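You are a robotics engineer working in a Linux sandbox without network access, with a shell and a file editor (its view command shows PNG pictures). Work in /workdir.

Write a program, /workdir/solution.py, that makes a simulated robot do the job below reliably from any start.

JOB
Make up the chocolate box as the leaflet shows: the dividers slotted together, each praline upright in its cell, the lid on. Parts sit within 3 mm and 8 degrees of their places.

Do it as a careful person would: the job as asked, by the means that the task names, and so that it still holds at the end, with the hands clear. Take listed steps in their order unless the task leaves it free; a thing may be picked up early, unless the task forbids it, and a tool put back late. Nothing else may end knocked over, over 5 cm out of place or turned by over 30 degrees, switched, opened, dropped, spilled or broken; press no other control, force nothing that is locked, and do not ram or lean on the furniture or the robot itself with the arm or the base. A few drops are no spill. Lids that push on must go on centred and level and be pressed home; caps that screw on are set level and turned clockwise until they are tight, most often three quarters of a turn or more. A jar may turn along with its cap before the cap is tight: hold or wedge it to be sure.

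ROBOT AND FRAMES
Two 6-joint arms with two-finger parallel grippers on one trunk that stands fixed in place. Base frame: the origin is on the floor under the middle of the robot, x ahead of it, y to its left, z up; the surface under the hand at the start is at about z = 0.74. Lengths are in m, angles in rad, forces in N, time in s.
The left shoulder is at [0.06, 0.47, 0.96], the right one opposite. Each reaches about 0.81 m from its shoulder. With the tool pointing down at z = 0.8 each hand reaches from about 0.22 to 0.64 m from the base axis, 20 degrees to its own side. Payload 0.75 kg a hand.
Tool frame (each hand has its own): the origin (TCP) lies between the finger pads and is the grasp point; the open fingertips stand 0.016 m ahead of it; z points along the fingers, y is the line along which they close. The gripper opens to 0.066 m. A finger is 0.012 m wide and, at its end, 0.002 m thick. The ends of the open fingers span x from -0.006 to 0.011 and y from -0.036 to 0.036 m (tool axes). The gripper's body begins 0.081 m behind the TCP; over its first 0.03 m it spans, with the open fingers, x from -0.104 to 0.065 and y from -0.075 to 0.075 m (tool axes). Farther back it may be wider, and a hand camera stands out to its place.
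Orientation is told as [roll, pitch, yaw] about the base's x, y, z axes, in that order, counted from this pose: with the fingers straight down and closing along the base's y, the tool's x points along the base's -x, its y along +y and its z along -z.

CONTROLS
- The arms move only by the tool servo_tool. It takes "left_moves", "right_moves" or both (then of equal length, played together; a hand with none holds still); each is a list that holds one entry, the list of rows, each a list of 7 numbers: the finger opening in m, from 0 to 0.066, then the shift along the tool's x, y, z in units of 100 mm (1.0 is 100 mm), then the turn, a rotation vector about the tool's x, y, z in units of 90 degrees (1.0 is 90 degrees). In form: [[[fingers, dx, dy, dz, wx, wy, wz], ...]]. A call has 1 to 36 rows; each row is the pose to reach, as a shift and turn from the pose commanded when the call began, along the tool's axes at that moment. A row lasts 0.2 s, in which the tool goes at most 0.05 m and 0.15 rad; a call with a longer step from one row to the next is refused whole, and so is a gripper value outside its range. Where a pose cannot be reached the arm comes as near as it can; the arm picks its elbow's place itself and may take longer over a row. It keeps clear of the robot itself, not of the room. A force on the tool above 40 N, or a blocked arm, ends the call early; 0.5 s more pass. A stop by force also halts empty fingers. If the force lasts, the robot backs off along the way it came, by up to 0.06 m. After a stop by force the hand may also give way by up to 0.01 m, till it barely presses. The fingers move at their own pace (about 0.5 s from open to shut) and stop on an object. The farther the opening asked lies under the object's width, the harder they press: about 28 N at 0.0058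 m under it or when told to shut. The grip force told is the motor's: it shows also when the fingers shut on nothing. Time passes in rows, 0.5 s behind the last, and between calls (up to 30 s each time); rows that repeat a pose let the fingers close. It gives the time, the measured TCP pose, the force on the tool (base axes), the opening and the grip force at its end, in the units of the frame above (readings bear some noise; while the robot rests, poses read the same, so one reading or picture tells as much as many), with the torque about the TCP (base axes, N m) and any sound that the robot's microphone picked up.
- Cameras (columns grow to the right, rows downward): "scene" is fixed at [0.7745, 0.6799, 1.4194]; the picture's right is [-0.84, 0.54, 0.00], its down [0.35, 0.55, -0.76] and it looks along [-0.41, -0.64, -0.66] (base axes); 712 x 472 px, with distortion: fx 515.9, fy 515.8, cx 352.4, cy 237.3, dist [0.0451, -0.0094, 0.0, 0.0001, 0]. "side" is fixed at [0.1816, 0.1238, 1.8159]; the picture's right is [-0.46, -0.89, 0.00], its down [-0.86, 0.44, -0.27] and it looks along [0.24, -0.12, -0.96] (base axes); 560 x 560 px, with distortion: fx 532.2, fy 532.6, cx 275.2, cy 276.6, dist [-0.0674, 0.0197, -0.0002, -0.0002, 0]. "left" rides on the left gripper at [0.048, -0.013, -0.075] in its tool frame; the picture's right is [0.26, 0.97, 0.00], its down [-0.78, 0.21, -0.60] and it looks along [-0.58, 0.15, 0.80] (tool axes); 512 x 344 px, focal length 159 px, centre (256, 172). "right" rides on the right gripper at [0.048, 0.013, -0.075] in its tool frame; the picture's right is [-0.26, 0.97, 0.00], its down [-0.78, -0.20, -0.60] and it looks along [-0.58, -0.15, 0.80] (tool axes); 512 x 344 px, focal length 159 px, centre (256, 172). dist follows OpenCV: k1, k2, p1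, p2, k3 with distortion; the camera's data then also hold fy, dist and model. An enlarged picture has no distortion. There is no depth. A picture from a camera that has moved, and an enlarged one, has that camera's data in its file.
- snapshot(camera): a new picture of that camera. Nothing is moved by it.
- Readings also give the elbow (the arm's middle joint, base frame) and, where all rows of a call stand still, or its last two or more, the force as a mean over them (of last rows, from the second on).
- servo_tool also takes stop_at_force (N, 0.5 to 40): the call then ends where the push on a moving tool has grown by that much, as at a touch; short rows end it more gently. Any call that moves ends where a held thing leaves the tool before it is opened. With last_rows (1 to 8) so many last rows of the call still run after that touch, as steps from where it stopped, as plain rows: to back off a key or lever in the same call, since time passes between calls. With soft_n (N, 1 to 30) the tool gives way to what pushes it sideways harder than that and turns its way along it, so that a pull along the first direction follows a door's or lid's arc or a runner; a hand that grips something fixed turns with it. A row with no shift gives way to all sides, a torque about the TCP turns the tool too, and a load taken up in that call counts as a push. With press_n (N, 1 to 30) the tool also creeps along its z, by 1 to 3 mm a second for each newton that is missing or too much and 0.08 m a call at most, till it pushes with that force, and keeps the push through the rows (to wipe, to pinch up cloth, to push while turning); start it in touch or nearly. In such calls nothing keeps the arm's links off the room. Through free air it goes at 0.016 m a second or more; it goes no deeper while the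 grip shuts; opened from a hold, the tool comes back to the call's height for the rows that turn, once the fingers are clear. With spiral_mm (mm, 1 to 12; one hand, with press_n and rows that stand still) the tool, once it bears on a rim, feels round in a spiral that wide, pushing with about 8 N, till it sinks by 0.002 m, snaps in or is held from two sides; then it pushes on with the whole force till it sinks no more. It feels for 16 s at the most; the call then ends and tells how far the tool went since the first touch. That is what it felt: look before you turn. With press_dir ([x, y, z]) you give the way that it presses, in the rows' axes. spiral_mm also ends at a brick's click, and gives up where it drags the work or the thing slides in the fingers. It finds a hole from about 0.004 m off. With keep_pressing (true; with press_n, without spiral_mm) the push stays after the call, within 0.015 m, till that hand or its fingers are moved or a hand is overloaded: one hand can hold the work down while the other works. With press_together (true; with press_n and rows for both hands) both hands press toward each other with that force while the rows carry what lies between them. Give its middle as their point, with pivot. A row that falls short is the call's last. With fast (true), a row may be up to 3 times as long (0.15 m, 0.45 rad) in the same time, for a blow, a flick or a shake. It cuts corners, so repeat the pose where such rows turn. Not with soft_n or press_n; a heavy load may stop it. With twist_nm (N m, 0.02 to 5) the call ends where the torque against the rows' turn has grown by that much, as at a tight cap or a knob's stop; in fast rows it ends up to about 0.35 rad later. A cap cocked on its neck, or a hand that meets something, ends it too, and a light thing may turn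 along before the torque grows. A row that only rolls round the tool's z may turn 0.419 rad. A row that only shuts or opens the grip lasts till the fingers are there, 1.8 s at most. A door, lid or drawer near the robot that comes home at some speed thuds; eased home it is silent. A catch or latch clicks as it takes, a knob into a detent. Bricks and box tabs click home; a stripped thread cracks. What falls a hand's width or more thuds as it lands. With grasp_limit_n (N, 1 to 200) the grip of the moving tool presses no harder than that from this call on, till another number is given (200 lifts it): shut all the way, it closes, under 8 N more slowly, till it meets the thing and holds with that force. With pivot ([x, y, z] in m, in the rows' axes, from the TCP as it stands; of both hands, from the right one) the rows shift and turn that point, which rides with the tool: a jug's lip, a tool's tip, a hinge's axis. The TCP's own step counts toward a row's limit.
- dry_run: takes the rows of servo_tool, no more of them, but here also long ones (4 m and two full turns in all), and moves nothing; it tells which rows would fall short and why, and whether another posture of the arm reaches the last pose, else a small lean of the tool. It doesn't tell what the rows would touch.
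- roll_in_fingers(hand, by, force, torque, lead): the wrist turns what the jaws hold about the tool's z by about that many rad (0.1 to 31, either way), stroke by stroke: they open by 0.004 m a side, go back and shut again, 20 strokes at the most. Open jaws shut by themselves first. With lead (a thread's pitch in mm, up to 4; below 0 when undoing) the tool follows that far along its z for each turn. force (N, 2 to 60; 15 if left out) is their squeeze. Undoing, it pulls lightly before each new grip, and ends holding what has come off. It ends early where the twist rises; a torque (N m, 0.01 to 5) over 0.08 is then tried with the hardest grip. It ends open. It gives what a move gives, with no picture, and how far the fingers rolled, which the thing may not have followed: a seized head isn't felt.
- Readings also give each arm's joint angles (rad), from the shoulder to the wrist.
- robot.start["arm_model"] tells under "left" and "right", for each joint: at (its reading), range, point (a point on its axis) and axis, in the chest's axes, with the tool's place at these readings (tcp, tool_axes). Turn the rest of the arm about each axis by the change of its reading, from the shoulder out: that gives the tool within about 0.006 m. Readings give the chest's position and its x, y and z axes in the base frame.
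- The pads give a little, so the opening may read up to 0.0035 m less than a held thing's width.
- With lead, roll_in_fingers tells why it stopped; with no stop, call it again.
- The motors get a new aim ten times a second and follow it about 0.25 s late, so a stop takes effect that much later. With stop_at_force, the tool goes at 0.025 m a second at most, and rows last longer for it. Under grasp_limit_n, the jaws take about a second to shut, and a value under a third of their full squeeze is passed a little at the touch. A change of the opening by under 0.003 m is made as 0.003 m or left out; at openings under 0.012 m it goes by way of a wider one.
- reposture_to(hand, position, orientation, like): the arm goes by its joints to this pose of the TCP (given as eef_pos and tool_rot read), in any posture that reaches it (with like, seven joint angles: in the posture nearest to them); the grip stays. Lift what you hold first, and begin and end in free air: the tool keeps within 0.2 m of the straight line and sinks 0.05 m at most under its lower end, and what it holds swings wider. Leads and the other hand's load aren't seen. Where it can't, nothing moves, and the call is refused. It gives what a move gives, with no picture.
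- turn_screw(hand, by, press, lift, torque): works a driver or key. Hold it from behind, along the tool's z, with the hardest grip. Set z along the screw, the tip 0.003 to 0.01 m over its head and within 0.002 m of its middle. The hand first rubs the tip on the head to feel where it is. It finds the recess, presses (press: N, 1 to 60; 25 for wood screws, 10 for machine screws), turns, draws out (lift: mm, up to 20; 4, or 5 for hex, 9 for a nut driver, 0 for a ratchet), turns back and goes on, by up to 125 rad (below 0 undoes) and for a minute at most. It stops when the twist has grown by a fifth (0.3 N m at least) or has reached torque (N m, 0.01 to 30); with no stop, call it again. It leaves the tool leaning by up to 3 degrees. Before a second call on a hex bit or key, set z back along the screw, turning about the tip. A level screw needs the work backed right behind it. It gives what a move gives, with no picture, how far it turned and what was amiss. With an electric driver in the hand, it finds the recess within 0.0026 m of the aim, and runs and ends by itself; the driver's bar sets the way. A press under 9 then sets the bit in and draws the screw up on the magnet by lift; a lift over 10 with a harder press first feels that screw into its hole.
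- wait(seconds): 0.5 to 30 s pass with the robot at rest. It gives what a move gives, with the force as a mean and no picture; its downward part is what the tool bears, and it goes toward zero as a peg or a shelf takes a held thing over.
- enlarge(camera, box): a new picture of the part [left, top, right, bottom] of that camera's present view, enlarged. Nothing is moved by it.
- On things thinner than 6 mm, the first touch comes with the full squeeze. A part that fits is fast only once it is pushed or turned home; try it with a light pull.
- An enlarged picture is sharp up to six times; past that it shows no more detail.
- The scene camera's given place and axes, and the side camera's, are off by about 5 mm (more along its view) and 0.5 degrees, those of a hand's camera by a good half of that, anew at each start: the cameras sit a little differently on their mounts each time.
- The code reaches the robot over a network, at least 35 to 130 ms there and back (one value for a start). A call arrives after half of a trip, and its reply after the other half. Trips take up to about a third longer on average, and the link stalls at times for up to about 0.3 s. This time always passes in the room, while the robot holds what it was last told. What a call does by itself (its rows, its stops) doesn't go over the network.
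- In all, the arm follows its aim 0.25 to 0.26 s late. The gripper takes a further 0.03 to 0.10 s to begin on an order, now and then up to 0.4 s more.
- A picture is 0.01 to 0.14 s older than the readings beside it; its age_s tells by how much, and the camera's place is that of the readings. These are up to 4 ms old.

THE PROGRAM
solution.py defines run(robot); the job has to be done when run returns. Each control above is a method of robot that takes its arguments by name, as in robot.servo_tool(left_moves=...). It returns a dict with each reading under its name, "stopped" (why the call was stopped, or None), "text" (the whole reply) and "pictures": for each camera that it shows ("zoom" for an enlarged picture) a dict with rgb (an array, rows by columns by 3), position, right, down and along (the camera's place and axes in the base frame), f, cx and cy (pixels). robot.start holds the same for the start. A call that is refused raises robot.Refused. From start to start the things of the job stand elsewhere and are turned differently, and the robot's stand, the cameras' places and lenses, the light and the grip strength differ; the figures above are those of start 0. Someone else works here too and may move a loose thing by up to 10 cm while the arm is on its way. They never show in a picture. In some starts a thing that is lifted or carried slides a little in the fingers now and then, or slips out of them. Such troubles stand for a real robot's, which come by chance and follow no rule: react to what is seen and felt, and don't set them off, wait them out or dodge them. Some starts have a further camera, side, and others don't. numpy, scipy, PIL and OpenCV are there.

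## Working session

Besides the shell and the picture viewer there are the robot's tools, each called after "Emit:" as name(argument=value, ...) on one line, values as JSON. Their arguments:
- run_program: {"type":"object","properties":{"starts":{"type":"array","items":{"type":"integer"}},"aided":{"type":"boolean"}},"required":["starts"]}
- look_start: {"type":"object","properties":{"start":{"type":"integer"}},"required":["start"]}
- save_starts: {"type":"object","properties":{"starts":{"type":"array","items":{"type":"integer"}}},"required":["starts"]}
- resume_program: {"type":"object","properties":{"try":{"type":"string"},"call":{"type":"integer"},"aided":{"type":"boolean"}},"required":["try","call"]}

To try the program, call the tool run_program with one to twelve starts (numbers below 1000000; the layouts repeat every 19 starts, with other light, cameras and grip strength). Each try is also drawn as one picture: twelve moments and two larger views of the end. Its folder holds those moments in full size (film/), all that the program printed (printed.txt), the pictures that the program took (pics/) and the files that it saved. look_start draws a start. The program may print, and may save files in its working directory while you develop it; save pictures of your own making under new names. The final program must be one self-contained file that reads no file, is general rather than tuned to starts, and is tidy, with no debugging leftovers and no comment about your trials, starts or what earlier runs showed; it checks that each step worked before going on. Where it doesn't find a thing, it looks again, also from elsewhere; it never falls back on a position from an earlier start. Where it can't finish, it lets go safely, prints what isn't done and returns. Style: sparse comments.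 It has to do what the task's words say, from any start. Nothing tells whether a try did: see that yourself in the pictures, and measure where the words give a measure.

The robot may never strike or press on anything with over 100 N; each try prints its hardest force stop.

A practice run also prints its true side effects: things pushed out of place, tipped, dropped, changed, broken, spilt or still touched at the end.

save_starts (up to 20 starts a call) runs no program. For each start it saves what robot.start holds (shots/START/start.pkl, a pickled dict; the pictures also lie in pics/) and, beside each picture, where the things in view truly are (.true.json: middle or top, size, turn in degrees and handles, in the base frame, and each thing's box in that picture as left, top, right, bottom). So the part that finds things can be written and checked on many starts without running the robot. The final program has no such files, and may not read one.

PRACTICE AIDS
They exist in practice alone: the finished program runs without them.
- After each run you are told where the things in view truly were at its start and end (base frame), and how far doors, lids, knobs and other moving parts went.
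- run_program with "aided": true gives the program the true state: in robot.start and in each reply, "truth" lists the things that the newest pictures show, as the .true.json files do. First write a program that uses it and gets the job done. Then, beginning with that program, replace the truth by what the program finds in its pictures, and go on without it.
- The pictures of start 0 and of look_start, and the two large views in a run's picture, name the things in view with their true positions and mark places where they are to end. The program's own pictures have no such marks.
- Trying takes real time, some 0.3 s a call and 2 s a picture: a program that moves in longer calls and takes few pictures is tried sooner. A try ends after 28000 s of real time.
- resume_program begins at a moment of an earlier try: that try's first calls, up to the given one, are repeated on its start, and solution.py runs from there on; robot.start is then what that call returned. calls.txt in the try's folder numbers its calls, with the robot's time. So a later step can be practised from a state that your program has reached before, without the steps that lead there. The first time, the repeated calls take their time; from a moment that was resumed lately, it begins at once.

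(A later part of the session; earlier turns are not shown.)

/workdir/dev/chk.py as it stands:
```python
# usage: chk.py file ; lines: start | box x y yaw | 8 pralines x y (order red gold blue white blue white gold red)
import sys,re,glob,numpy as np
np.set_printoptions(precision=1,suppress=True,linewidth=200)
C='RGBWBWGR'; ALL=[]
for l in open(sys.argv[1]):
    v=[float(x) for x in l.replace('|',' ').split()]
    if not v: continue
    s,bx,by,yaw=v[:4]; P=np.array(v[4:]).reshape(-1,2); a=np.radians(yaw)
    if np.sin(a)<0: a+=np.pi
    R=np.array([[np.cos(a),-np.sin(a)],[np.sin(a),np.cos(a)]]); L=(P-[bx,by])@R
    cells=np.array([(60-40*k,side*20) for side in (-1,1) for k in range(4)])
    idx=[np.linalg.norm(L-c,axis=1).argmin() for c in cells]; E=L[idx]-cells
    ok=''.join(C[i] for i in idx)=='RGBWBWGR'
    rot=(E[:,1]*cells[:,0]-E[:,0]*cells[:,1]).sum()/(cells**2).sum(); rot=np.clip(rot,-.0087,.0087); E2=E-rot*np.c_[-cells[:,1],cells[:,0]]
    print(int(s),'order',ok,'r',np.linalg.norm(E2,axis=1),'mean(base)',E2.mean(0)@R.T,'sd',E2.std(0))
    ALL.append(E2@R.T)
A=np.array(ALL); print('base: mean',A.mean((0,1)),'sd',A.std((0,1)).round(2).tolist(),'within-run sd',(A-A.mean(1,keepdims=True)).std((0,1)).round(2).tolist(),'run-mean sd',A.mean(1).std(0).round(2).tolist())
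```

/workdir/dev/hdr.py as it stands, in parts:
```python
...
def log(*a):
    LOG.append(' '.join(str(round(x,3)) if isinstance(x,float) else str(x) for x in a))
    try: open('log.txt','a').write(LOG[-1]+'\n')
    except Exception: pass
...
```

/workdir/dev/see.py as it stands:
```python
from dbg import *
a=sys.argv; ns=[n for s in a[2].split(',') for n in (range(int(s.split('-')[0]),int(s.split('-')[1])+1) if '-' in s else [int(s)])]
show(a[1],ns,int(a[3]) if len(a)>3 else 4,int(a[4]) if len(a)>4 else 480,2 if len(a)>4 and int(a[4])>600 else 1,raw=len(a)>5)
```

Emit:
run_program(starts=[147,148,149,150,151,152,153,154,157,158,160,168])

```text
start 147: the program ran to its end; ended at 921 s after 728 calls; force stops 0; side effects: none; picture: runs/040_start147/film.png
truly, at the start (base frame, m): chocolate box middle [0.506, 0.0, 0.755], turned 168.0 degrees; long divider middle [0.562, 0.222, 0.756], turned -90.0 degrees; short divider middle [0.491, 0.301, 0.756], turned -90.0 degrees; short divider middle [0.492, 0.181, 0.756], turned -90.0 degrees; short divider middle [0.427, 0.171, 0.756], turned -90.0 degrees; red praline middle [0.3, -0.305, 0.754], turned 68.0 degrees; gold praline middle [0.547, -0.299, 0.756], turned 96.0 degrees; blue praline middle [0.496, -0.467, 0.757], turned -166.0 degrees; white praline middle [0.578, -0.218, 0.756], turned 145.0 degrees; blue praline middle [0.448, -0.289, 0.757], turned -24.0 degrees; white praline middle [0.461, -0.398, 0.756], turned 42.0 degrees; gold praline middle [0.301, -0.25, 0.753], turned -170.0 degrees; red praline middle [0.337, -0.193, 0.756], turned 91.0 degrees; chocolate box lid middle [0.411, 0.367, 0.765], turned 84.0 degrees; chocolate box parts board middle [0.447, 0.241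, 0.746], turned -90.0 degrees; chocolate box parts board middle [0.459, -0.333, 0.743], turned -91.0 degrees
truly, at the end (base frame, m): chocolate box middle [0.315, 0.001, 0.755], turned 91.0 degrees; long divider middle [0.315, 0.002, 0.753], turned -89.0 degrees; short divider middle [0.315, 0.002, 0.753], turned 179.0 degrees; short divider middle [0.315, 0.042, 0.753], turned -179.0 degrees; short divider middle [0.315, -0.038, 0.753], turned -179.0 degrees; red praline middle [0.296, -0.058, 0.753], turned 106.0 degrees; gold praline middle [0.334, 0.022, 0.753], turned 125.0 degrees; blue praline middle [0.294, 0.059, 0.754], turned -44.0 degrees; white praline middle [0.294, 0.021, 0.753], turned -110.0 degrees; blue praline middle [0.333, -0.019, 0.754], turned -8.0 degrees; white praline middle [0.335, -0.06, 0.753], turned 72.0 degrees; gold praline middle [0.295, -0.02, 0.753], turned -123.0 degrees; red praline middle [0.333, 0.061, 0.753], turned 91.0 degrees; chocolate box lid middle [0.315, 0.001, 0.776], turned -89.0 degrees; chocolate box parts board middle [0.459, -0.333, 0.743], turned -91.0 degrees; chocolate box parts board middle [0.428, 0.245, 0.746], turned -92.0 degrees
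The chocolate box is made up.

start 148: the program ran to its end; ended at 835 s after 690 calls; force stops 0; side effects: none; picture: runs/040_start148/film.png
truly, at the start (base frame, m): chocolate box middle [0.475, 0.146, 0.755], turned -54.0 degrees; long divider middle [0.563, 0.42, 0.756], turned -90.0 degrees; short divider middle [0.493, 0.5, 0.756], turned -90.0 degrees; short divider middle [0.493, 0.38, 0.756], turned -90.0 degrees; short divider middle [0.428, 0.37, 0.756], turned -90.0 degrees; red praline middle [0.454, -0.141, 0.756], turned -175.0 degrees; gold praline middle [0.516, -0.061, 0.756], turned -81.0 degrees; blue praline middle [0.473, -0.265, 0.757], turned 0.0 degrees; white praline middle [0.429, -0.269, 0.756], turned -166.0 degrees; blue praline middle [0.345, -0.084, 0.757], turned -169.0 degrees; white praline middle [0.567, -0.066, 0.756], turned -76.0 degrees; gold praline middle [0.314, 0.015, 0.752], turned 179.0 degrees; red praline middle [0.411, 0.004, 0.754], turned -44.0 degrees; chocolate box lid middle [0.35, 0.44, 0.765], turned -90.0 degrees; chocolate box parts board middle [0.429, -0.145, 0.743], turned -91.0 degrees; chocolate box parts board middle [0.448, 0.44, 0.746], turned -90.0 degrees
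truly, at the end (base frame, m): chocolate box middle [0.369, 0.099, 0.755], turned -22.0 degrees; long divider middle [0.369, 0.099, 0.753], turned -22.0 degrees; short divider middle [0.368, 0.1, 0.753], turned -112.0 degrees; short divider middle [0.405, 0.084, 0.753], turned 67.0 degrees; short divider middle [0.332, 0.115, 0.754], turned 68.0 degrees; red praline middle [0.321, 0.14, 0.753], turned -138.0 degrees; gold praline middle [0.357, 0.124, 0.753], turned -58.0 degrees; blue praline middle [0.394, 0.11, 0.754], turned 53.0 degrees; white praline middle [0.433, 0.096, 0.753], turned -127.0 degrees; blue praline middle [0.307, 0.103, 0.754], turned -146.0 degrees; white praline middle [0.343, 0.089, 0.753], turned -50.0 degrees; gold praline middle [0.379, 0.075, 0.753], turned 160.0 degrees; red praline middle [0.416, 0.057, 0.753], turned -82.0 degrees; chocolate box lid middle [0.368, 0.099, 0.776], turned -22.0 degrees; chocolate box parts board middle [0.448, 0.44, 0.746], turned -90.0 degrees; chocolate box parts board middle [0.429, -0.145, 0.743], turned -91.0 degrees
The chocolate box is made up.

start 149: the program ran to its end; ended at 779 s after 629 calls; force stops 0; side effects: none; picture: runs/040_start149/film.png
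truly, at the start (base frame, m): chocolate box middle [0.522, 0.086, 0.755], turned 147.0 degrees; long divider middle [0.55, 0.314, 0.756], turned -99.0 degrees; short divider middle [0.494, 0.404, 0.756], turned -99.0 degrees; short divider middle [0.475, 0.285, 0.756], turned -99.0 degrees; short divider middle [0.409, 0.285, 0.756], turned -99.0 degrees; red praline middle [0.496, -0.109, 0.756], turned -31.0 degrees; gold praline middle [0.403, -0.293, 0.756], turned 30.0 degrees; blue praline middle [0.426, -0.34, 0.757], turned -130.0 degrees; white praline middle [0.308, -0.102, 0.756], turned -29.0 degrees; blue praline middle [0.448, -0.207, 0.757], turned 30.0 degrees; white praline middle [0.52, -0.225, 0.756], turned -176.0 degrees; gold praline middle [0.528, -0.271, 0.756], turned 79.0 degrees; red praline middle [0.574, -0.297, 0.756], turned 78.0 degrees; chocolate box lid middle [0.382, 0.475, 0.765], turned -135.0 degrees; chocolate box parts board middle [0.455, -0.225, 0.743], turned -87.0 degrees; chocolate box parts board middle [0.44, 0.351, 0.746], turned -99.0 degrees
truly, at the end (base frame, m): chocolate box middle [0.311, 0.029, 0.755], turned 90.0 degrees; long divider middle [0.312, 0.029, 0.753], turned -90.0 degrees; short divider middle [0.312, 0.029, 0.753], turned 3.0 degrees; short divider middle [0.312, -0.011, 0.753], turned 178.0 degrees; short divider middle [0.312, 0.069, 0.753], turned 178.0 degrees; red praline middle [0.292, -0.03, 0.753], turned -31.0 degrees; gold praline middle [0.332, 0.049, 0.753], turned 46.0 degrees; blue praline middle [0.332, 0.009, 0.754], turned -100.0 degrees; white praline middle [0.332, -0.03, 0.753], turned -44.0 degrees; blue praline middle [0.292, 0.088, 0.754], turned 119.0 degrees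; white praline middle [0.293, 0.048, 0.753], turned -175.0 degrees; gold praline middle [0.293, 0.008, 0.753], turned 95.0 degrees; red praline middle [0.331, 0.089, 0.753], turned 112.0 degrees; chocolate box lid middle [0.311, 0.03, 0.776], turned -90.0 degrees; chocolate box parts board middle [0.437, 0.352, 0.746], turned -99.0 degrees; chocolate box parts board middle [0.455, -0.225, 0.743], turned -87.0 degrees
The chocolate box is made up.

start 150: the program ran to its end; ended at 715 s after 615 calls; force stops 0; side effects: none; picture: runs/040_start150/film.png
truly, at the start (base frame, m): chocolate box middle [0.468, 0.045, 0.755], turned -76.0 degrees; long divider middle [0.515, 0.274, 0.756], turned -90.0 degrees; short divider middle [0.444, 0.354, 0.756], turned -90.0 degrees; short divider middle [0.445, 0.234, 0.756], turned -90.0 degrees; short divider middle [0.381, 0.223, 0.756], turned -90.0 degrees; red praline middle [0.391, -0.405, 0.756], turned -91.0 degrees; gold praline middle [0.355, -0.149, 0.756], turned 134.0 degrees; blue praline middle [0.391, -0.323, 0.757], turned 24.0 degrees; white praline middle [0.269, -0.178, 0.756], turned -49.0 degrees; blue praline middle [0.501, -0.304, 0.757], turned -111.0 degrees; white praline middle [0.466, -0.378, 0.756], turned -84.0 degrees; gold praline middle [0.522, -0.177, 0.756], turned -111.0 degrees; red praline middle [0.454, -0.214, 0.756], turned -31.0 degrees; chocolate box lid middle [0.373, 0.399, 0.765], turned 83.0 degrees; chocolate box parts board middle [0.396, -0.278, 0.743], turned -93.0 degrees; chocolate box leaflet middle [0.713, -0.073, 0.873], turned -93.0 degrees
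truly, at the end (base frame, m): chocolate box middle [0.297, 0.023, 0.755], turned -68.0 degrees; long divider middle [0.297, 0.023, 0.754], turned -68.0 degrees; short divider middle [0.297, 0.023, 0.753], turned 22.0 degrees; short divider middle [0.282, 0.061, 0.753], turned 22.0 degrees; short divider middle [0.312, -0.014, 0.753], turned 21.0 degrees; red praline middle [0.294, 0.086, 0.753], turned -24.0 degrees; gold praline middle [0.309, 0.049, 0.753], turned 156.0 degrees; blue praline middle [0.324, 0.013, 0.754], turned 61.0 degrees; white praline middle [0.338, -0.025, 0.753], turned -41.0 degrees; blue praline middle [0.257, 0.072, 0.754], turned -21.0 degrees; white praline middle [0.271, 0.033, 0.753], turned -33.0 degrees; gold praline middle [0.287, -0.002, 0.753], turned -118.0 degrees; red praline middle [0.301, -0.039, 0.753], turned 6.0 degrees; chocolate box lid middle [0.297, 0.023, 0.776], turned -68.0 degrees; chocolate box parts board middle [0.401, 0.294, 0.746], turned -90.0 degrees; chocolate box parts board middle [0.396, -0.278, 0.743], turned -93.0 degrees
The chocolate box is made up.

start 151: the program ran to its end; ended at 814 s after 664 calls; force stops 0; side effects: none; picture: runs/040_start151/film.png
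truly, at the start (base frame, m): chocolate box middle [0.489, 0.163, 0.755], turned 78.0 degrees; long divider middle [0.556, 0.431, 0.756], turned -89.0 degrees; short divider middle [0.484, 0.509, 0.756], turned -89.0 degrees; short divider middle [0.487, 0.389, 0.756], turned -89.0 degrees; short divider middle [0.422, 0.378, 0.756], turned -89.0 degrees; red praline middle [0.383, -0.045, 0.756], turned 37.0 degrees; gold praline middle [0.434, -0.232, 0.756], turned 74.0 degrees; blue praline middle [0.53, -0.025, 0.757], turned 117.0 degrees; white praline middle [0.469, -0.028, 0.756], turned -58.0 degrees; blue praline middle [0.322, 0.029, 0.75], turned -91.0 degrees; white praline middle [0.333, -0.275, 0.756], turned 135.0 degrees; gold praline middle [0.557, -0.154, 0.756], turned -17.0 degrees; red praline middle [0.443, 0.01, 0.75], turned 117.0 degrees; chocolate box lid middle [0.34, 0.374, 0.765], turned -101.0 degrees; chocolate box parts board middle [0.423, -0.144, 0.743], turned -91.0 degrees; chocolate box parts board middle [0.441, 0.448, 0.746], turned -89.0 degrees
truly, at the end (base frame, m): chocolate box middle [0.36, 0.085, 0.755], turned 150.0 degrees; long divider middle [0.361, 0.085, 0.753], turned -30.0 degrees; short divider middle [0.395, 0.065, 0.753], turned -120.0 degrees; short divider middle [0.361, 0.085, 0.753], turned 59.0 degrees; short divider middle [0.326, 0.105, 0.753], turned 59.0 degrees; red praline middle [0.319, 0.132, 0.753], turned 54.0 degrees; gold praline middle [0.354, 0.114, 0.753], turned 105.0 degrees; blue praline middle [0.388, 0.092, 0.754], turned 133.0 degrees; white praline middle [0.333, 0.078, 0.753], turned -42.0 degrees; blue praline middle [0.299, 0.097, 0.754], turned 120.0 degrees; white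 praline middle [0.422, 0.071, 0.753], turned 166.0 degrees; gold praline middle [0.368, 0.058, 0.753], turned 14.0 degrees; red praline middle [0.402, 0.035, 0.753], turned 74.0 degrees; chocolate box lid middle [0.36, 0.085, 0.776], turned -30.0 degrees; chocolate box parts board middle [0.436, 0.448, 0.746], turned -89.0 degrees; chocolate box parts board middle [0.423, -0.144, 0.743], turned -91.0 degrees
The chocolate box is made up.

start 152: the program ran to its end; ended at 764 s after 629 calls; force stops 0; side effects: none; picture: runs/040_start152/film.png
truly, at the start (base frame, m): chocolate box middle [0.457, 0.015, 0.755], turned -112.0 degrees; long divider middle [0.558, 0.288, 0.756], turned -102.0 degrees; short divider middle [0.506, 0.38, 0.756], turned -102.0 degrees; short divider middle [0.481, 0.263, 0.756], turned -102.0 degrees; short divider middle [0.416, 0.267, 0.756], turned -102.0 degrees; red praline middle [0.374, -0.179, 0.756], turned -118.0 degrees; gold praline middle [0.29, -0.15, 0.753], turned -178.0 degrees; blue praline middle [0.31, -0.216, 0.757], turned -153.0 degrees; white praline middle [0.507, -0.338, 0.756], turned 77.0 degrees; blue praline middle [0.583, -0.22, 0.757], turned -34.0 degrees; white praline middle [0.521, -0.279, 0.756], turned 93.0 degrees; gold praline middle [0.326, -0.328, 0.756], turned 179.0 degrees; red praline middle [0.418, -0.289, 0.756], turned 136.0 degrees; chocolate box lid middle [0.354, 0.351, 0.765], turned -102.0 degrees; chocolate box parts board middle [0.456, -0.265, 0.743], turned -77.0 degrees; chocolate box parts board middle [0.45, 0.331, 0.746], turned -102.0 degrees
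truly, at the end (base frame, m): chocolate box middle [0.309, 0.029, 0.755], turned -91.0 degrees; long divider middle [0.309, 0.029, 0.753], turned -91.0 degrees; short divider middle [0.308, -0.011, 0.753], turned -1.0 degrees; short divider middle [0.309, 0.029, 0.754], turned 179.0 degrees; short divider middle [0.31, 0.068, 0.753], turned 179.0 degrees; red praline middle [0.288, -0.032, 0.753], turned -120.0 degrees; gold praline middle [0.29, 0.009, 0.753], turned 125.0 degrees; blue praline middle [0.328, 0.007, 0.754], turned -154.0 degrees; white praline middle [0.328, -0.032, 0.753], turned 106.0 degrees; blue praline middle [0.289, 0.09, 0.754], turned 40.0 degrees; white praline middle [0.29, 0.049, 0.753], turned 107.0 degrees; gold praline middle [0.33, 0.049, 0.753], turned -168.0 degrees; red praline middle [0.331, 0.089, 0.753], turned 165.0 degrees; chocolate box lid middle [0.308, 0.03, 0.776], turned -91.0 degrees; chocolate box parts board middle [0.445, 0.332, 0.746], turned -102.0 degrees; chocolate box parts board middle [0.456, -0.265, 0.743], turned -77.0 degrees
The chocolate box is made up.

start 153: the program ran to its end; ended at 855 s after 752 calls; force stops 0; side effects: none; picture: runs/040_start153/film.png
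truly, at the start (base frame, m): chocolate box middle [0.522, 0.037, 0.755], turned 97.0 degrees; long divider middle [0.621, 0.271, 0.756], turned -90.0 degrees; short divider middle [0.551, 0.351, 0.756], turned -90.0 degrees; short divider middle [0.551, 0.231, 0.756], turned -90.0 degrees; short divider middle [0.486, 0.221, 0.756], turned -90.0 degrees; red praline middle [0.489, -0.145, 0.75], turned 105.0 degrees; gold praline middle [0.549, -0.206, 0.756], turned -149.0 degrees; blue praline middle [0.435, -0.294, 0.757], turned 80.0 degrees; white praline middle [0.358, -0.25, 0.756], turned 101.0 degrees; blue praline middle [0.5, -0.248, 0.757], turned 15.0 degrees; white praline middle [0.557, -0.425, 0.756], turned 144.0 degrees; gold praline middle [0.415, -0.351, 0.756], turned 154.0 degrees; red praline middle [0.41, -0.233, 0.756], turned 51.0 degrees; chocolate box lid middle [0.424, 0.406, 0.765], turned -96.0 degrees; chocolate box parts board middle [0.507, -0.302, 0.743], turned -89.0 degrees; chocolate box parts board middle [0.506, 0.291, 0.746], turned -90.0 degrees
truly, at the end (base frame, m): chocolate box middle [0.367, 0.048, 0.755], turned 90.0 degrees; long divider middle [0.367, 0.049, 0.753], turned -90.0 degrees; short divider middle [0.368, 0.048, 0.753], turned 179.0 degrees; short divider middle [0.367, 0.009, 0.753], turned 180.0 degrees; short divider middle [0.368, 0.088, 0.754], turned 180.0 degrees; red praline middle [0.347, -0.013, 0.753], turned 106.0 degrees; gold praline middle [0.348, 0.026, 0.753], turned -152.0 degrees; blue praline middle [0.386, 0.027, 0.754], turned 93.0 degrees; white praline middle [0.387, -0.011, 0.753], turned 115.0 degrees; blue praline middle [0.348, 0.108, 0.754], turned 105.0 degrees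; white praline middle [0.347, 0.066, 0.753], turned -113.0 degrees; gold praline middle [0.387, 0.067, 0.753], turned -165.0 degrees; red praline middle [0.389, 0.108, 0.753], turned 92.0 degrees; chocolate box lid middle [0.367, 0.049, 0.776], turned -90.0 degrees; chocolate box parts board middle [0.507, -0.302, 0.743], turned -89.0 degrees; chocolate box parts board middle [0.504, 0.291, 0.746], turned -90.0 degrees
The chocolate box is made up.

start 154: the program ran to its end; ended at 916 s after 688 calls; force stops 0; side effects: none; picture: runs/040_start154/film.png
truly, at the start (base frame, m): chocolate box middle [0.465, 0.044, 0.755], turned -91.0 degrees; long divider middle [0.55, 0.292, 0.756], turned -90.0 degrees; short divider middle [0.48, 0.372, 0.756], turned -90.0 degrees; short divider middle [0.479, 0.252, 0.756], turned -90.0 degrees; short divider middle [0.414, 0.243, 0.756], turned -90.0 degrees; red praline middle [0.318, -0.335, 0.756], turned 123.0 degrees; gold praline middle [0.449, -0.388, 0.753], turned -113.0 degrees; blue praline middle [0.52, -0.281, 0.757], turned -40.0 degrees; white praline middle [0.332, -0.274, 0.756], turned 103.0 degrees; blue praline middle [0.396, -0.355, 0.757], turned -33.0 degrees; white praline middle [0.313, -0.232, 0.756], turned -174.0 degrees; gold praline middle [0.435, -0.196, 0.756], turned -34.0 degrees; red praline middle [0.586, -0.277, 0.756], turned 94.0 degrees; chocolate box lid middle [0.312, 0.249, 0.764], turned 93.0 degrees; chocolate box parts board middle [0.448, -0.24, 0.743], turned -90.0 degrees; chocolate box parts board middle [0.435, 0.313, 0.746], turned -90.0 degrees
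truly, at the end (base frame, m): chocolate box middle [0.315, 0.024, 0.755], turned -91.0 degrees; long divider middle [0.315, 0.024, 0.753], turned -91.0 degrees; short divider middle [0.315, 0.024, 0.753], turned 179.0 degrees; short divider middle [0.315, 0.064, 0.753], turned 179.0 degrees; short divider middle [0.314, -0.017, 0.753], turned 178.0 degrees; red praline middle [0.336, 0.084, 0.753], turned -177.0 degrees; gold praline middle [0.295, 0.004, 0.753], turned -154.0 degrees; blue praline middle [0.297, 0.084, 0.754], turned 26.0 degrees; white praline middle [0.333, -0.036, 0.753], turned 118.0 degrees; blue praline middle [0.334, 0.004, 0.754], turned -3.0 degrees; white praline middle [0.297, 0.046, 0.753], turned 170.0 degrees; gold praline middle [0.336, 0.044, 0.753], turned -19.0 degrees; red praline middle [0.295, -0.037, 0.753], turned 109.0 degrees; chocolate box lid middle [0.315, 0.024, 0.776], turned -90.0 degrees; chocolate box parts board middle [0.429, 0.313, 0.746], turned -91.0 degrees; chocolate box parts board middle [0.448, -0.24, 0.743], turned -90.0 degrees
The chocolate box is made up.

start 157: the program ran to its end; ended at 887 s after 706 calls; force stops 0; side effects: none; picture: runs/040_start157/film.png
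truly, at the start (base frame, m): chocolate box middle [0.491, 0.096, 0.755], turned -26.0 degrees; long divider middle [0.572, 0.341, 0.756], turned -87.0 degrees; short divider middle [0.497, 0.417, 0.756], turned -87.0 degrees; short divider middle [0.504, 0.297, 0.756], turned -87.0 degrees; short divider middle [0.44, 0.284, 0.756], turned -87.0 degrees; red praline middle [0.36, -0.317, 0.756], turned -16.0 degrees; gold praline middle [0.561, -0.235, 0.756], turned -120.0 degrees; blue praline middle [0.465, -0.129, 0.757], turned 67.0 degrees; white praline middle [0.597, -0.033, 0.75], turned 165.0 degrees; blue praline middle [0.448, -0.336, 0.757], turned 11.0 degrees; white praline middle [0.573, -0.172, 0.756], turned 21.0 degrees; gold praline middle [0.467, -0.278, 0.756], turned -116.0 degrees; red praline middle [0.3, -0.325, 0.756], turned -123.0 degrees; chocolate box lid middle [0.374, 0.418, 0.765], turned -174.0 degrees; chocolate box parts board middle [0.443, -0.208, 0.743], turned -91.0 degrees; chocolate box parts board middle [0.456, 0.355, 0.746], turned -87.0 degrees
truly, at the end (base frame, m): chocolate box middle [0.312, 0.02, 0.755], turned -90.0 degrees; long divider middle [0.312, 0.02, 0.753], turned -91.0 degrees; short divider middle [0.312, 0.02, 0.753], turned 180.0 degrees; short divider middle [0.312, 0.06, 0.753], turned 179.0 degrees; short divider middle [0.311, -0.02, 0.754], turned -1.0 degrees; blue praline middle [0.291, 0.079, 0.754], turned 127.0 degrees; white praline middle [0.292, 0.04, 0.753], turned -150.0 degrees; red praline middle [0.333, 0.081, 0.753], turned -72.0 degrees; chocolate box lid middle [0.311, 0.021, 0.776], turned -90.0 degrees; chocolate box parts board middle [0.451, 0.355, 0.746], turned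 -87.0 degrees; chocolate box parts board middle [0.443, -0.209, 0.743], turned -91.0 degrees
The chocolate box is made up.

start 158: the program ran to its end; ended at 871 s after 719 calls; force stops 0; side effects: none; picture: runs/040_start158/film.png
truly, at the start (base frame, m): chocolate box middle [0.502, 0.14, 0.755], turned -114.0 degrees; long divider middle [0.613, 0.37, 0.756], turned -90.0 degrees; short divider middle [0.543, 0.45, 0.756], turned -90.0 degrees; short divider middle [0.543, 0.33, 0.756], turned -90.0 degrees; short divider middle [0.478, 0.32, 0.756], turned -90.0 degrees; red praline middle [0.537, -0.17, 0.756], turned 89.0 degrees; gold praline middle [0.356, -0.039, 0.753], turned -109.0 degrees; blue praline middle [0.339, -0.269, 0.755], turned 108.0 degrees; white praline middle [0.6, -0.213, 0.756], turned -158.0 degrees; blue praline middle [0.362, -0.186, 0.757], turned -68.0 degrees; white praline middle [0.46, -0.158, 0.756], turned -105.0 degrees; gold praline middle [0.659, -0.154, 0.753], turned 170.0 degrees; red praline middle [0.483, -0.337, 0.754], turned -6.0 degrees; chocolate box lid middle [0.399, 0.379, 0.765], turned 91.0 degrees; chocolate box parts board middle [0.498, 0.39, 0.746], turned -90.0 degrees; chocolate box parts board middle [0.498, -0.19, 0.743], turned -90.0 degrees
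truly, at the end (base frame, m): chocolate box middle [0.41, 0.063, 0.755], turned -31.0 degrees; long divider middle [0.411, 0.063, 0.753], turned -31.0 degrees; short divider middle [0.41, 0.063, 0.753], turned -121.0 degrees; short divider middle [0.445, 0.042, 0.753], turned 59.0 degrees; short divider middle [0.376, 0.083, 0.753], turned 59.0 degrees; red praline middle [0.368, 0.109, 0.753], turned 134.0 degrees; gold praline middle [0.403, 0.09, 0.753], turned -153.0 degrees; blue praline middle [0.349, 0.077, 0.754], turned -177.0 degrees; white praline middle [0.384, 0.058, 0.753], turned -128.0 degrees; blue praline middle [0.439, 0.07, 0.754], turned -39.0 degrees; white praline middle [0.472, 0.049, 0.753], turned -104.0 degrees; gold praline middle [0.417, 0.036, 0.753], turned -135.0 degrees; red praline middle [0.453, 0.014, 0.753], turned -45.0 degrees; chocolate box lid middle [0.41, 0.063, 0.776], turned -31.0 degrees; chocolate box parts board middle [0.499, 0.39, 0.746], turned -90.0 degrees; chocolate box parts board middle [0.498, -0.19, 0.743], turned -90.0 degrees
The chocolate box is made up.

start 160: the program ran to its end; ended at 795 s after 674 calls; force stops 0; side effects: none; picture: runs/040_start160/film.png
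truly, at the start (base frame, m): chocolate box middle [0.507, 0.097, 0.755], turned -91.0 degrees; long divider middle [0.557, 0.42, 0.756], turned -80.0 degrees; short divider middle [0.475, 0.487, 0.756], turned -80.0 degrees; short divider middle [0.495, 0.368, 0.756], turned -80.0 degrees; short divider middle [0.433, 0.348, 0.756], turned -80.0 degrees; red praline middle [0.596, -0.017, 0.754], turned 32.0 degrees; gold praline middle [0.523, -0.171, 0.756], turned 20.0 degrees; blue praline middle [0.292, -0.057, 0.757], turned 137.0 degrees; white praline middle [0.322, -0.096, 0.756], turned -87.0 degrees; blue praline middle [0.568, -0.212, 0.757], turned 167.0 degrees; white praline middle [0.325, -0.231, 0.756], turned 178.0 degrees; gold praline middle [0.366, -0.046, 0.756], turned -95.0 degrees; red praline middle [0.393, -0.205, 0.756], turned 65.0 degrees; chocolate box lid middle [0.364, 0.332, 0.765], turned 91.0 degrees; chocolate box parts board middle [0.453, -0.168, 0.743], turned -83.0 degrees; chocolate box parts board middle [0.441, 0.42, 0.746], turned -80.0 degrees
truly, at the end (base frame, m): chocolate box middle [0.363, 0.06, 0.755], turned -29.0 degrees; long divider middle [0.362, 0.06, 0.753], turned -29.0 degrees; short divider middle [0.362, 0.06, 0.753], turned 62.0 degrees; short divider middle [0.397, 0.041, 0.753], turned 61.0 degrees; short divider middle [0.327, 0.079, 0.754], turned 63.0 degrees; red praline middle [0.405, 0.013, 0.753], turned -65.0 degrees; gold praline middle [0.37, 0.034, 0.753], turned 50.0 degrees; blue praline middle [0.39, 0.068, 0.754], turned 123.0 degrees; white praline middle [0.336, 0.053, 0.753], turned -87.0 degrees; blue praline middle [0.301, 0.072, 0.754], turned -132.0 degrees; white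 praline middle [0.424, 0.048, 0.753], turned -166.0 degrees; gold praline middle [0.355, 0.087, 0.753], turned -94.0 degrees; red praline middle [0.32, 0.106, 0.753], turned 95.0 degrees; chocolate box lid middle [0.362, 0.06, 0.776], turned -29.0 degrees; chocolate box parts board middle [0.434, 0.419, 0.746], turned -80.0 degrees; chocolate box parts board middle [0.453, -0.168, 0.743], turned -83.0 degrees
The chocolate box is made up.

start 168: the program ran to its end; ended at 748 s after 596 calls; force stops 0; side effects: none; picture: runs/040_start168/film.png
truly, at the start (base frame, m): chocolate box middle [0.522, 0.086, 0.755], turned 147.0 degrees; long divider middle [0.55, 0.314, 0.756], turned -99.0 degrees; short divider middle [0.494, 0.404, 0.756], turned -99.0 degrees; short divider middle [0.475, 0.285, 0.756], turned -99.0 degrees; short divider middle [0.409, 0.285, 0.756], turned -99.0 degrees; red praline middle [0.496, -0.109, 0.756], turned -31.0 degrees; gold praline middle [0.403, -0.293, 0.756], turned 30.0 degrees; blue praline middle [0.426, -0.34, 0.757], turned -130.0 degrees; white praline middle [0.308, -0.102, 0.756], turned -29.0 degrees; blue praline middle [0.448, -0.207, 0.757], turned 30.0 degrees; white praline middle [0.52, -0.225, 0.756], turned -176.0 degrees; gold praline middle [0.528, -0.271, 0.756], turned 79.0 degrees; red praline middle [0.574, -0.297, 0.756], turned 78.0 degrees; chocolate box lid middle [0.382, 0.475, 0.765], turned -135.0 degrees; chocolate box parts board middle [0.455, -0.225, 0.743], turned -87.0 degrees; chocolate box parts board middle [0.44, 0.351, 0.746], turned -99.0 degrees
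truly, at the end (base frame, m): chocolate box middle [0.316, 0.025, 0.755], turned 89.0 degrees; long divider middle [0.316, 0.026, 0.753], turned -91.0 degrees; short divider middle [0.315, 0.026, 0.753], turned -1.0 degrees; short divider middle [0.314, -0.014, 0.753], turned 179.0 degrees; short divider middle [0.316, 0.066, 0.753], turned 179.0 degrees; red praline middle [0.296, -0.034, 0.753], turned -31.0 degrees; gold praline middle [0.337, 0.045, 0.753], turned 44.0 degrees; blue praline middle [0.336, 0.005, 0.754], turned -102.0 degrees; white praline middle [0.335, -0.036, 0.753], turned -45.0 degrees; blue praline middle [0.297, 0.085, 0.754], turned 104.0 degrees; white praline middle [0.297, 0.045, 0.753], turned -176.0 degrees; gold praline middle [0.296, 0.005, 0.753], turned 92.0 degrees; red praline middle [0.337, 0.085, 0.753], turned 123.0 degrees; chocolate box lid middle [0.315, 0.026, 0.776], turned -91.0 degrees; chocolate box parts board middle [0.441, 0.351, 0.746], turned -99.0 degrees; chocolate box parts board middle [0.455, -0.225, 0.743], turned -87.0 degrees
The chocolate box is made up.
```

```bash
cd /workdir && cat > dev/r040.txt <<'EOF'
147 315 1 91 | 296 -58 334 22 294 59 294 21 333 -19 335 -60 295 -20 333 61
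148 369 99 -22 | 321 140 357 124 394 110 433 96 307 103 343 89 379 75 416 57
149 311 29 90 | 292 -30 332 49 332 9 332 -30 292 88 293 48 293 8 331 89
150 297 23 -68 | 294 86 309 49 324 13 338 -25 257 72 271 33 287 -2 301 -39
151 360 85 150 | 319 132 354 114 388 92 333 78 299 97 422 71 368 58 402 35
152 309 29 -91 | 288 -32 290 9 328 7 328 -32 289 90 290 49 330 49 331 89
153 367 48 90 | 347 -13 348 26 386 27 387 -11 348 108 347 66 387 67 389 108
154 315 24 -91 | 336 84 295 4 297 84 333 -36 334 4 297 46 336 44 295 -37
158 410 63 -31 | 368 109 403 90 349 77 384 58 439 70 472 49 417 36 453 14
160 363 60 -29 | 405 13 370 34 390 68 336 53 301 72 424 48 355 87 320 106
168 316 25 89 | 296 -34 337 45 336 5 335 -36 297 85 297 45 296 5 337 85
EOF
python3 dev/chk.py dev/r040.txt; cat > dev/st.sh <<'EOF'
for d in /workdir/runs/$1_*; do echo $(basename $d) $(grep -c NUDGE $d/log.txt) nudges $(grep -c STOP $d/log.txt) stops $(grep -c stand_up $d/log.txt) standups $(grep -c PACK $d/log.txt) packs $(grep -c CHECK $d/log.txt) checks $(grep -c 'lid gripped' $d/log.txt) lid $(grep -c carry $d/log.txt) carry $(grep -c pinched $d/log.txt) pinched $(grep -c squared $d/log.txt) squared; done
for d in /workdir/runs/$1_*; do awk -v d=$(basename $d) '/^STEP/{s=$0} /^STOP/{print d, "|", substr(s,6,16), "|", $0}' $d/log.txt; done | sed 's/; the commanded pose is now the measured one//' | cut -c1-190
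EOF
bash dev/st.sh 040; grep CELL runs/040_start157/log.txt
```

```text
147 order True r [1.2 1.  2.3 1.6 1.7 0.8 0.8 1.3] mean(base) [-0.7 -0.2] sd [0.9 0.7]
148 order True r [0.1 1.4 1.1 1.4 1.1 1.  2.3 1.4] mean(base) [-0.2  0.3] sd [0.8 1. ]
149 order True r [0.4 1.1 0.9 1.1 1.6 2.3 2.1 1.3] mean(base) [ 1.1 -0.1] sd [0.7 0.6]
150 order True r [0.7 0.8 1.5 0.3 1.1 1.2 1.5 1.2] mean(base) [0.6 0.4] sd [0.6 0.6]
151 order True r [0.9 1.9 0.6 0.8 1.5 0.4 1.  2.4] mean(base) [ 0.6 -0.4] sd [0.5 1. ]
152 order True r [1.  0.7 1.8 0.7 1.2 0.7 1.4 1.4] mean(base) [ 0.3 -0.4] sd [0.8 0.8]
153 order True r [1.7 0.9 1.3 1.1 0.7 2.1 2.4 1.1] mean(base) [ 0.4 -0.8] sd [1.  0.7]
154 order True r [0.5 0.7 0.7 0.8 0.8 2.2 0.6 1.9] mean(base) [0.4 0.1] sd [0.8 0.8]
158 order True r [1.9 0.4 1.6 0.6 1.  2.4 0.4 2. ] mean(base) [ 0.6 -0.1] sd [0.7 1.2]
160 order True r [0.9 0.4 0.4 1.1 0.1 0.7 1.4 0.6] mean(base) [-0.4  0.1] sd [0.4 0.6]
168 order True r [0.3 0.8 0.4 0.8 0.3 0.8 0.4 1.1] mean(base) [0.4 0. ] sd [0.4 0.3]
base: mean [ 0.3 -0.1] sd [0.81, 0.92] within-run sd [0.63, 0.86] run-mean sd [0.51, 0.31]
040_start147 0 nudges 1 stops 2 standups 11 packs 5 checks 1 lid 1 carry 5 pinched 0 squared
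040_start148 1 nudges 0 stops 2 standups 9 packs 4 checks 1 lid 1 carry 4 pinched 0 squared
040_start149 0 nudges 1 stops 0 standups 10 packs 4 checks 1 lid 1 carry 4 pinched 0 squared
040_start150 0 nudges 0 stops 0 standups 8 packs 6 checks 1 lid 1 carry 6 pinched 0 squared
040_start151 0 nudges 0 stops 2 standups 9 packs 4 checks 1 lid 1 carry 4 pinched 0 squared
040_start152 0 nudges 0 stops 1 standups 8 packs 5 checks 1 lid 1 carry 5 pinched 0 squared
040_start153 6 nudges 0 stops 0 standups 9 packs 4 checks 1 lid 1 carry 4 pinched 1 squared
040_start154 0 nudges 0 stops 1 standups 8 packs 4 checks 1 lid 1 carry 4 pinched 0 squared
040_start157 0 nudges 0 stops 3 standups 8 packs 4 checks 1 lid 1 carry 4 pinched 0 squared
040_start158 0 nudges 0 stops 4 standups 8 packs 4 checks 2 lid 1 carry 4 pinched 0 squared
040_start160 0 nudges 0 stops 0 standups 8 packs 5 checks 1 lid 1 carry 5 pinched 0 squared
040_start168 0 nudges 0 stops 0 standups 8 packs 4 checks 1 lid 1 carry 4 pinched 0 squared
040_start147 | the pralines 487 | STOP right stopped in row 4 (right hand): the held thing left the tool [4.4 2.4 1.5] 646.3 <[ 574.2 -220.7  802.8] [-44.9 169.    2.4]>
040_start149 | the pralines 432 | STOP right stopped in row 4 (right hand): the held thing left the tool [-0.9  0.3  0.8] 580.6 <[ 433.6 -137.8  819.6] [-62.5 149.7   9.2]>
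 CELL 1 180 181 [-60.  20.] [-0.75  0.24  0.03] 0.64 96 
 CELL 2 180 181 [-20.  20.] [-0.64  0.11 -0.05] 0.42 60 
 CELL 3 180 181 [20. 20.] [ 0.62  0.63 -0.14] 0.59 99 
 CELL 4 180 181 [60. 20.] [0.51 0.3  0.08] 0.69 85 
 CELL 3 180 181 [-60. -20.] [ 0.33 -0.99  0.19] 0.52 83 
 CELL 4 180 181 [-20. -20.] [ 0.44 -0.04  0.32] 0.51 81 
 CELL 2 180 181 [ 20. -20.] [-0.41  0.2  -0.07] 0.42 54 
 CELL 1 180 181 [ 60. -20.] [-0.01 -0.45 -0.37] 0.58 85 
```

```bash
cd /workdir && sed -n '/STEP the pralines/,$p' runs/040_start153/log.txt | grep -E "PACK|release|opened|LANDED|SQUARE|squared|CELL|NUDGE" | cut -c1-170; sed -n '/STEP the lid/,$p' runs/040_start158/log.txt | cut -c1-170; cd dev; python3 see.py 040_start157 180,181 2 700 raw
```

```text
PACK 1 [-60.   20.   14.2] 4.4 [array([106.,  30.]), array([150.,  30.])]
  release 14.6 [ 0.17 -0.71 15.  ] [ 4.6  7.  -3.6]
  opened 27.6 [ 0.87 -1.11 14.68]
  LANDED 1 125 [ 2.05 -2.01  0.11] 0.7 60 
PACK 2 [-20.   20.   14.2] 3.2 [array([106.,  20.]), array([150.,  20.])]
  release 11.2 [ 0.84  0.09 12.28] [-1.6 -0.9 -1.7]
  opened 27.3 [ 0.75 -0.01 12.48]
  LANDED 2 130 [ 1.2   0.01 -0.07] 0.65 51 
PACK 3 [20.  20.  14.2] 2.3 [array([121.,  10.]), array([135.,  10.])]
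  release 12.0 [ 0.29  0.25 13.25] [ 4.7  7.1 -1.2]
  opened 26.9 [-0.06  0.48 13.25]
  LANDED 3 135 [ 0.68 -1.13  0.04] 0.31 38 
PACK 4 [60.  20.  14.2] 2.4 [array([121.,   0.]), array([135.,   0.])]
  release 12.5 [ 0.23  0.47 12.07] [-2.6 -3.  -1.7]
  opened 27.3 [-0.55  0.66 12.44]
  LANDED 4 140 [ 0.95 -0.22  0.16] 0.66 61 
PACK 3 [-60.  -20.   14.2] 4.9 [array([106.,  30.]), array([-165.,   30.])]
  release 13.8 [ 0.75  0.46 13.69] [ 6.3  9.1 -1.8]
  opened 28.0 [ 0.76  0.45 13.79]
  LANDED 3 145 [-0.41  0.33  0.04] 0.35 34 
PACK 4 [-20.  -20.   14.2] 3.4 [array([91., 20.]), array([-165.,   20.])]
  release 11.1 [-0.6  -0.11 12.47] [1.2 0.3 1.7]
  opened 27.6 [-0.47 -0.74 12.67]
  LANDED 4 150 [-1.07 -0.16  0.23] 0.75 70 
PACK 2 [ 20.  -20.   14.2] 2.5 [array([121.,   5.]), array([120.,   5.])]
PACK 2 [ 20.  -20.   14.2] 2.5 [array([121.,   5.]), array([120.,   5.])]
  release 8.8 [0.43 0.34 9.34] [-4.2 -8.4  2.6]
  opened 27.6 [-0.19  0.42 10.04]
  LANDED 2 159 [0.42 0.3  0.14] 0.78 60 
PACK 1 [ 60.  -20.   14.2] 2.1 [array([136.,   0.]), array([135.,   0.])]
  release 7.2 [-0.42 -0.1   7.6 ] [ -7.7 -12.9   2.4]
  opened 27.6 [-0.41 -0.4   7.8 ]
  LANDED 1 164 [-0.81 -0.62  0.25] 0.77 83 
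 SQUARE <[-0.6 -0.1  0.2] [-1.9 -0.1 -0.7]> 
 SQUARE <[-0.5  0.8  0.1] [-0.2 -0.   4.2]> 
  squared 0.0 <[-2.2 -1.8 -3.9] [-0.4  0.   0.4]>
 SQUARE <[-0.5 -1.   0.1] [-0.3 -0.  -0.2]> 
 SQUARE <[-0.6 -0.9  0.2] [ 0.3 -0.1 -0. ]> 
 CELL 1 173 174 [-60.  20.] [ 2.92 -1.62 -0.04] 0.69 90 
 CELL 2 173 174 [-20.  20.] [ 3.08  0.57 -0.09] 0.35 44 
 CELL 3 173 174 [20. 20.] [ 2.26 -0.46 -0.11] 0.72 128 
 CELL 4 173 174 [60. 20.] [ 2.28 -0.19  0.12] 0.61 77 
 CELL 3 173 174 [-60. -20.] [ 2.38 -0.14  0.15] 0.48 76 
 CELL 4 173 174 [-20. -20.] [ 1.75 -0.14  0.  ] 0.46 66 
 CELL 2 173 174 [ 20. -20.] [ 1.13  0.87 -0.01] 0.35 39 
 CELL 1 173 174 [ 60. -20.] [ 0.41 -0.08 -0.28] 0.67 87 
  NUDGE 1 [-60.  20.] [ 2.92 -1.62 -0.  ] -45 6.1 23.9 19.9 0.0 [-0.29 -0.46  5.72] 24.1 0.1
  NUDGE 2 [-20.  20.] [ 3.08  0.57 -0.  ] 0 7.9 25.6 21.0 0.0 [0.13 0.39 8.68] 26.2 0.0
  NUDGE 3 [20. 20.] [ 2.26 -0.46 -0.  ] 0 4.9 23.1 18.9 3.4 [0.42 0.62 5.96] 22.7 0.1
  NUDGE 3 [-60. -20.] [ 2.38 -0.14  0.  ] 0 4.9 23.1 19.9 3.8 [ 0.18 -0.    5.24] 22.7 0.1
 SQUARE <[-0.8 -0.4  0.2] [-1.  -0.  -0.5]> 
 SQUARE <[-0.5 -0.9  0.1] [-1.   0.  -0.3]> 
 SQUARE <[-0.5 -0.3  0.2] [-0.3 -0.2 -0. ]> 
 CELL 1 185 186 [-60.  20.] [0.2  0.36 0.05] 0.59 88 
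 CELL 2 185 186 [-20.  20.] [ 3.21 -0.31  0.01] 0.38 47 
 CELL 3 185 186 [20. 20.] [ 0.77 -0.76 -0.02] 0.69 129 
 CELL 4 185 186 [60. 20.] [ 2.51 -0.22  0.12] 0.57 75 
 CELL 3 185 186 [-60. -20.] [-0.32 -0.85  0.14] 0.51 79 
 CELL 4 185 186 [-20. -20.] [ 1.95 -0.15  0.02] 0.48 68 
 CELL 2 185 186 [ 20. -20.] [ 1.94  0.68 -0.05] 0.37 38 
 CELL 1 185 186 [ 60. -20.] [ 0.61 -0.01 -0.32] 0.69 93 
  NUDGE 2 [-20.  20.] [ 3.21 -0.31  0.  ] 0 7.9 25.6 19.2 0.0 [0.62 1.5  9.02] 25.2 0.1
  NUDGE 4 [60. 20.] [ 2.51 -0.22  0.  ] 0 7.3 24.5 19.2 0.0 [0.25 0.31 7.14] 24.1 0.1
 SQUARE <[-0.7 -0.6  0.1] [-1.4 -0.  -0.5]> 
 SQUARE <[-0.7 -1.   0.1] [-1.4  0.1 -0.3]> 
 SQUARE <[-0.6 -0.6  0.2] [-1.  -0.1 -0. ]> 
 CELL 1 195 196 [-60.  20.] [0.43 0.16 0.02] 0.57 86 
 CELL 2 195 196 [-20.  20.] [ 1.75 -0.26  0.01] 0.39 51 
 CELL 3 195 196 [20. 20.] [ 0.79 -0.74 -0.15] 0.66 116 
 CELL 4 195 196 [60. 20.] [-0.77 -0.52  0.17] 0.53 74 
 CELL 3 195 196 [-60. -20.] [-0.49 -0.61  0.16] 0.5 79 
 CELL 4 195 196 [-20. -20.] [ 1.97 -0.15  0.02] 0.45 65 
 CELL 2 195 196 [ 20. -20.] [1.26 1.05 0.  ] 0.38 49 
 CELL 1 195 196 [ 60. -20.] [ 0.5   0.04 -0.26] 0.63 86 
STEP the lid 791.5
close left 185 <[398.4  86.6 739. ] [  0.1  -0.  -30. ]> 0.93 330
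  watch 186 <[398.6  86.8 740.4] [ -0.   -0.  -30.1]> 0.92 312
close left 188 <[388.2 385.1 747.4] [-0.2  0.1 91.3]> 0.91 399
print [87, 0]
close left 189 <[388.2 385.3 747.5] [-0.3  0.1 91.4]> 0.91 244
     trim 0 True [0.2 0.2 0.1 0.2] [0.2 0.2 0.1] [0.2 0.2 0.1]
lid gripped 0.018 28.8 <[-0.1 -0.2 31.9] [  -0.3 -179.9   -0.1]> 0 [ 15.33  20.35 123.4    0.5   32.07 107.45]
close left 190 <[400.5  85.6 814.9] [ -0.6  -0.2 -30.1]> 0.92 153
  watch 191 <[398.7  86.7 740.9] [  0.4   0.  -29.9]> 0.86 225
  held <[-2.   0.2 31.5] [  0.  179.8   0.8]>
close left 192 <[397.1  94.  784.1] [ -6.   -1.5 -29.6]> 0.93 155
  watch 193 <[398.8  86.7 740.9] [  0.3  -0.1 -30. ]> 0.94 197
  held <[-1.5  0.4 31.4] [ -0.  179.8   1. ]>
     trim 0 True [ 0.7 -0.8 -1.2 -0.3] [ 0.7 -0.8 -1.2] [ 0.7 -0.8 -1.2]
     trim 0 True [ 1.  -1.2  0.3 -0.3] [ 1.  -1.2  0.3] [ 1.  -1.2  0.3]
  hooked <[0.5 1.5 0.1] [-0.   0.  -0.3]> [-8.7  9.8  3.3] []
  down <[-0.8  0.8 -1.2] [ 0.1 -0.2  0.1]> [ 3.8 -3.7  6.7] []
  pressed <[-2.7  0.3 -0.5] [ 0.3 -0.7 -0. ]> [-4.4  5.5 18.9] []
close left 194 <[391.8  84.2 759.9] [  2.7  -0.7 -29.8]> 0.77 255
LID <[-4.7 -5.3  3.5] [ 2.8 -0.   0.1]> 0.77 []
close left 196 <[402.6  76.6 758. ] [ -0.1  -0.2 150.2]> 0.91 327
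print [0, 88]
close left 197 <[402.7  76.9 757.3] [  0.2   0.  -29.7]> 0.9 239
     trim 0 True [-0.7  0.8  0.  -0.1] [-0.7  0.8  0. ] [-0.7  0.8  0. ]
lid gripped 0.018 29.3 <[ 0.4  0.9 32. ] [ -0.2 179.9   0.3]> 0 [50.06 45.76 71.7  -0.01 58.82 21.78]
close left 198 <[398.7  86.5 814.1] [ -0.1  -0.2 -30. ]> 0.92 151
  watch 199 <[401.6  77.6 740.6] [  0.2  -0.1 -29.8]> 0.83 228
  held <[ 0.3  0.5 30.9] [ -0.3 179.6   0.6]>
close left 200 <[399.8  83.8 782.2] [ -5.8  -1.3 -29.6]> 0.92 151
  watch 201 <[401.6  77.4 740.8] [  0.3  -0.1 -29.8]> 0.94 192
  held <[-0.   0.5 31.2] [ -0.2 179.7   0.5]>
     trim 0 True [ 0.1 -0.   0.7 -0. ] [ 0.1 -0.   0.7] [ 0.1 -0.   0.7]
     trim 0 True [-0.  -0.1 -0.8 -0.2] [-0.  -0.1 -0.8] [-0.  -0.1 -0.8]
  hooked <[-0.1 -0.  -0.8] [-0.1  0.  -0.2]> [ 1.5 -2.3  4.5] []
  down <[-0.4  0.3 -0.9] [ 0.1 -0.2  0. ]> [ 2.6 -2.4  3.8] []
  pressed <[-1.2 -0.2  0.3] [ 0.1 -0.5  0. ]> [-7.4  9.2 17.8] []
close left 202 <[404.7  69.9 757.6] [  0.2  -0.3 -29.7]> 0.88 243
LID <[ 6.4 -4.7  1.1] [ 0.3 -0.2  0. ]> 0.88 []
```

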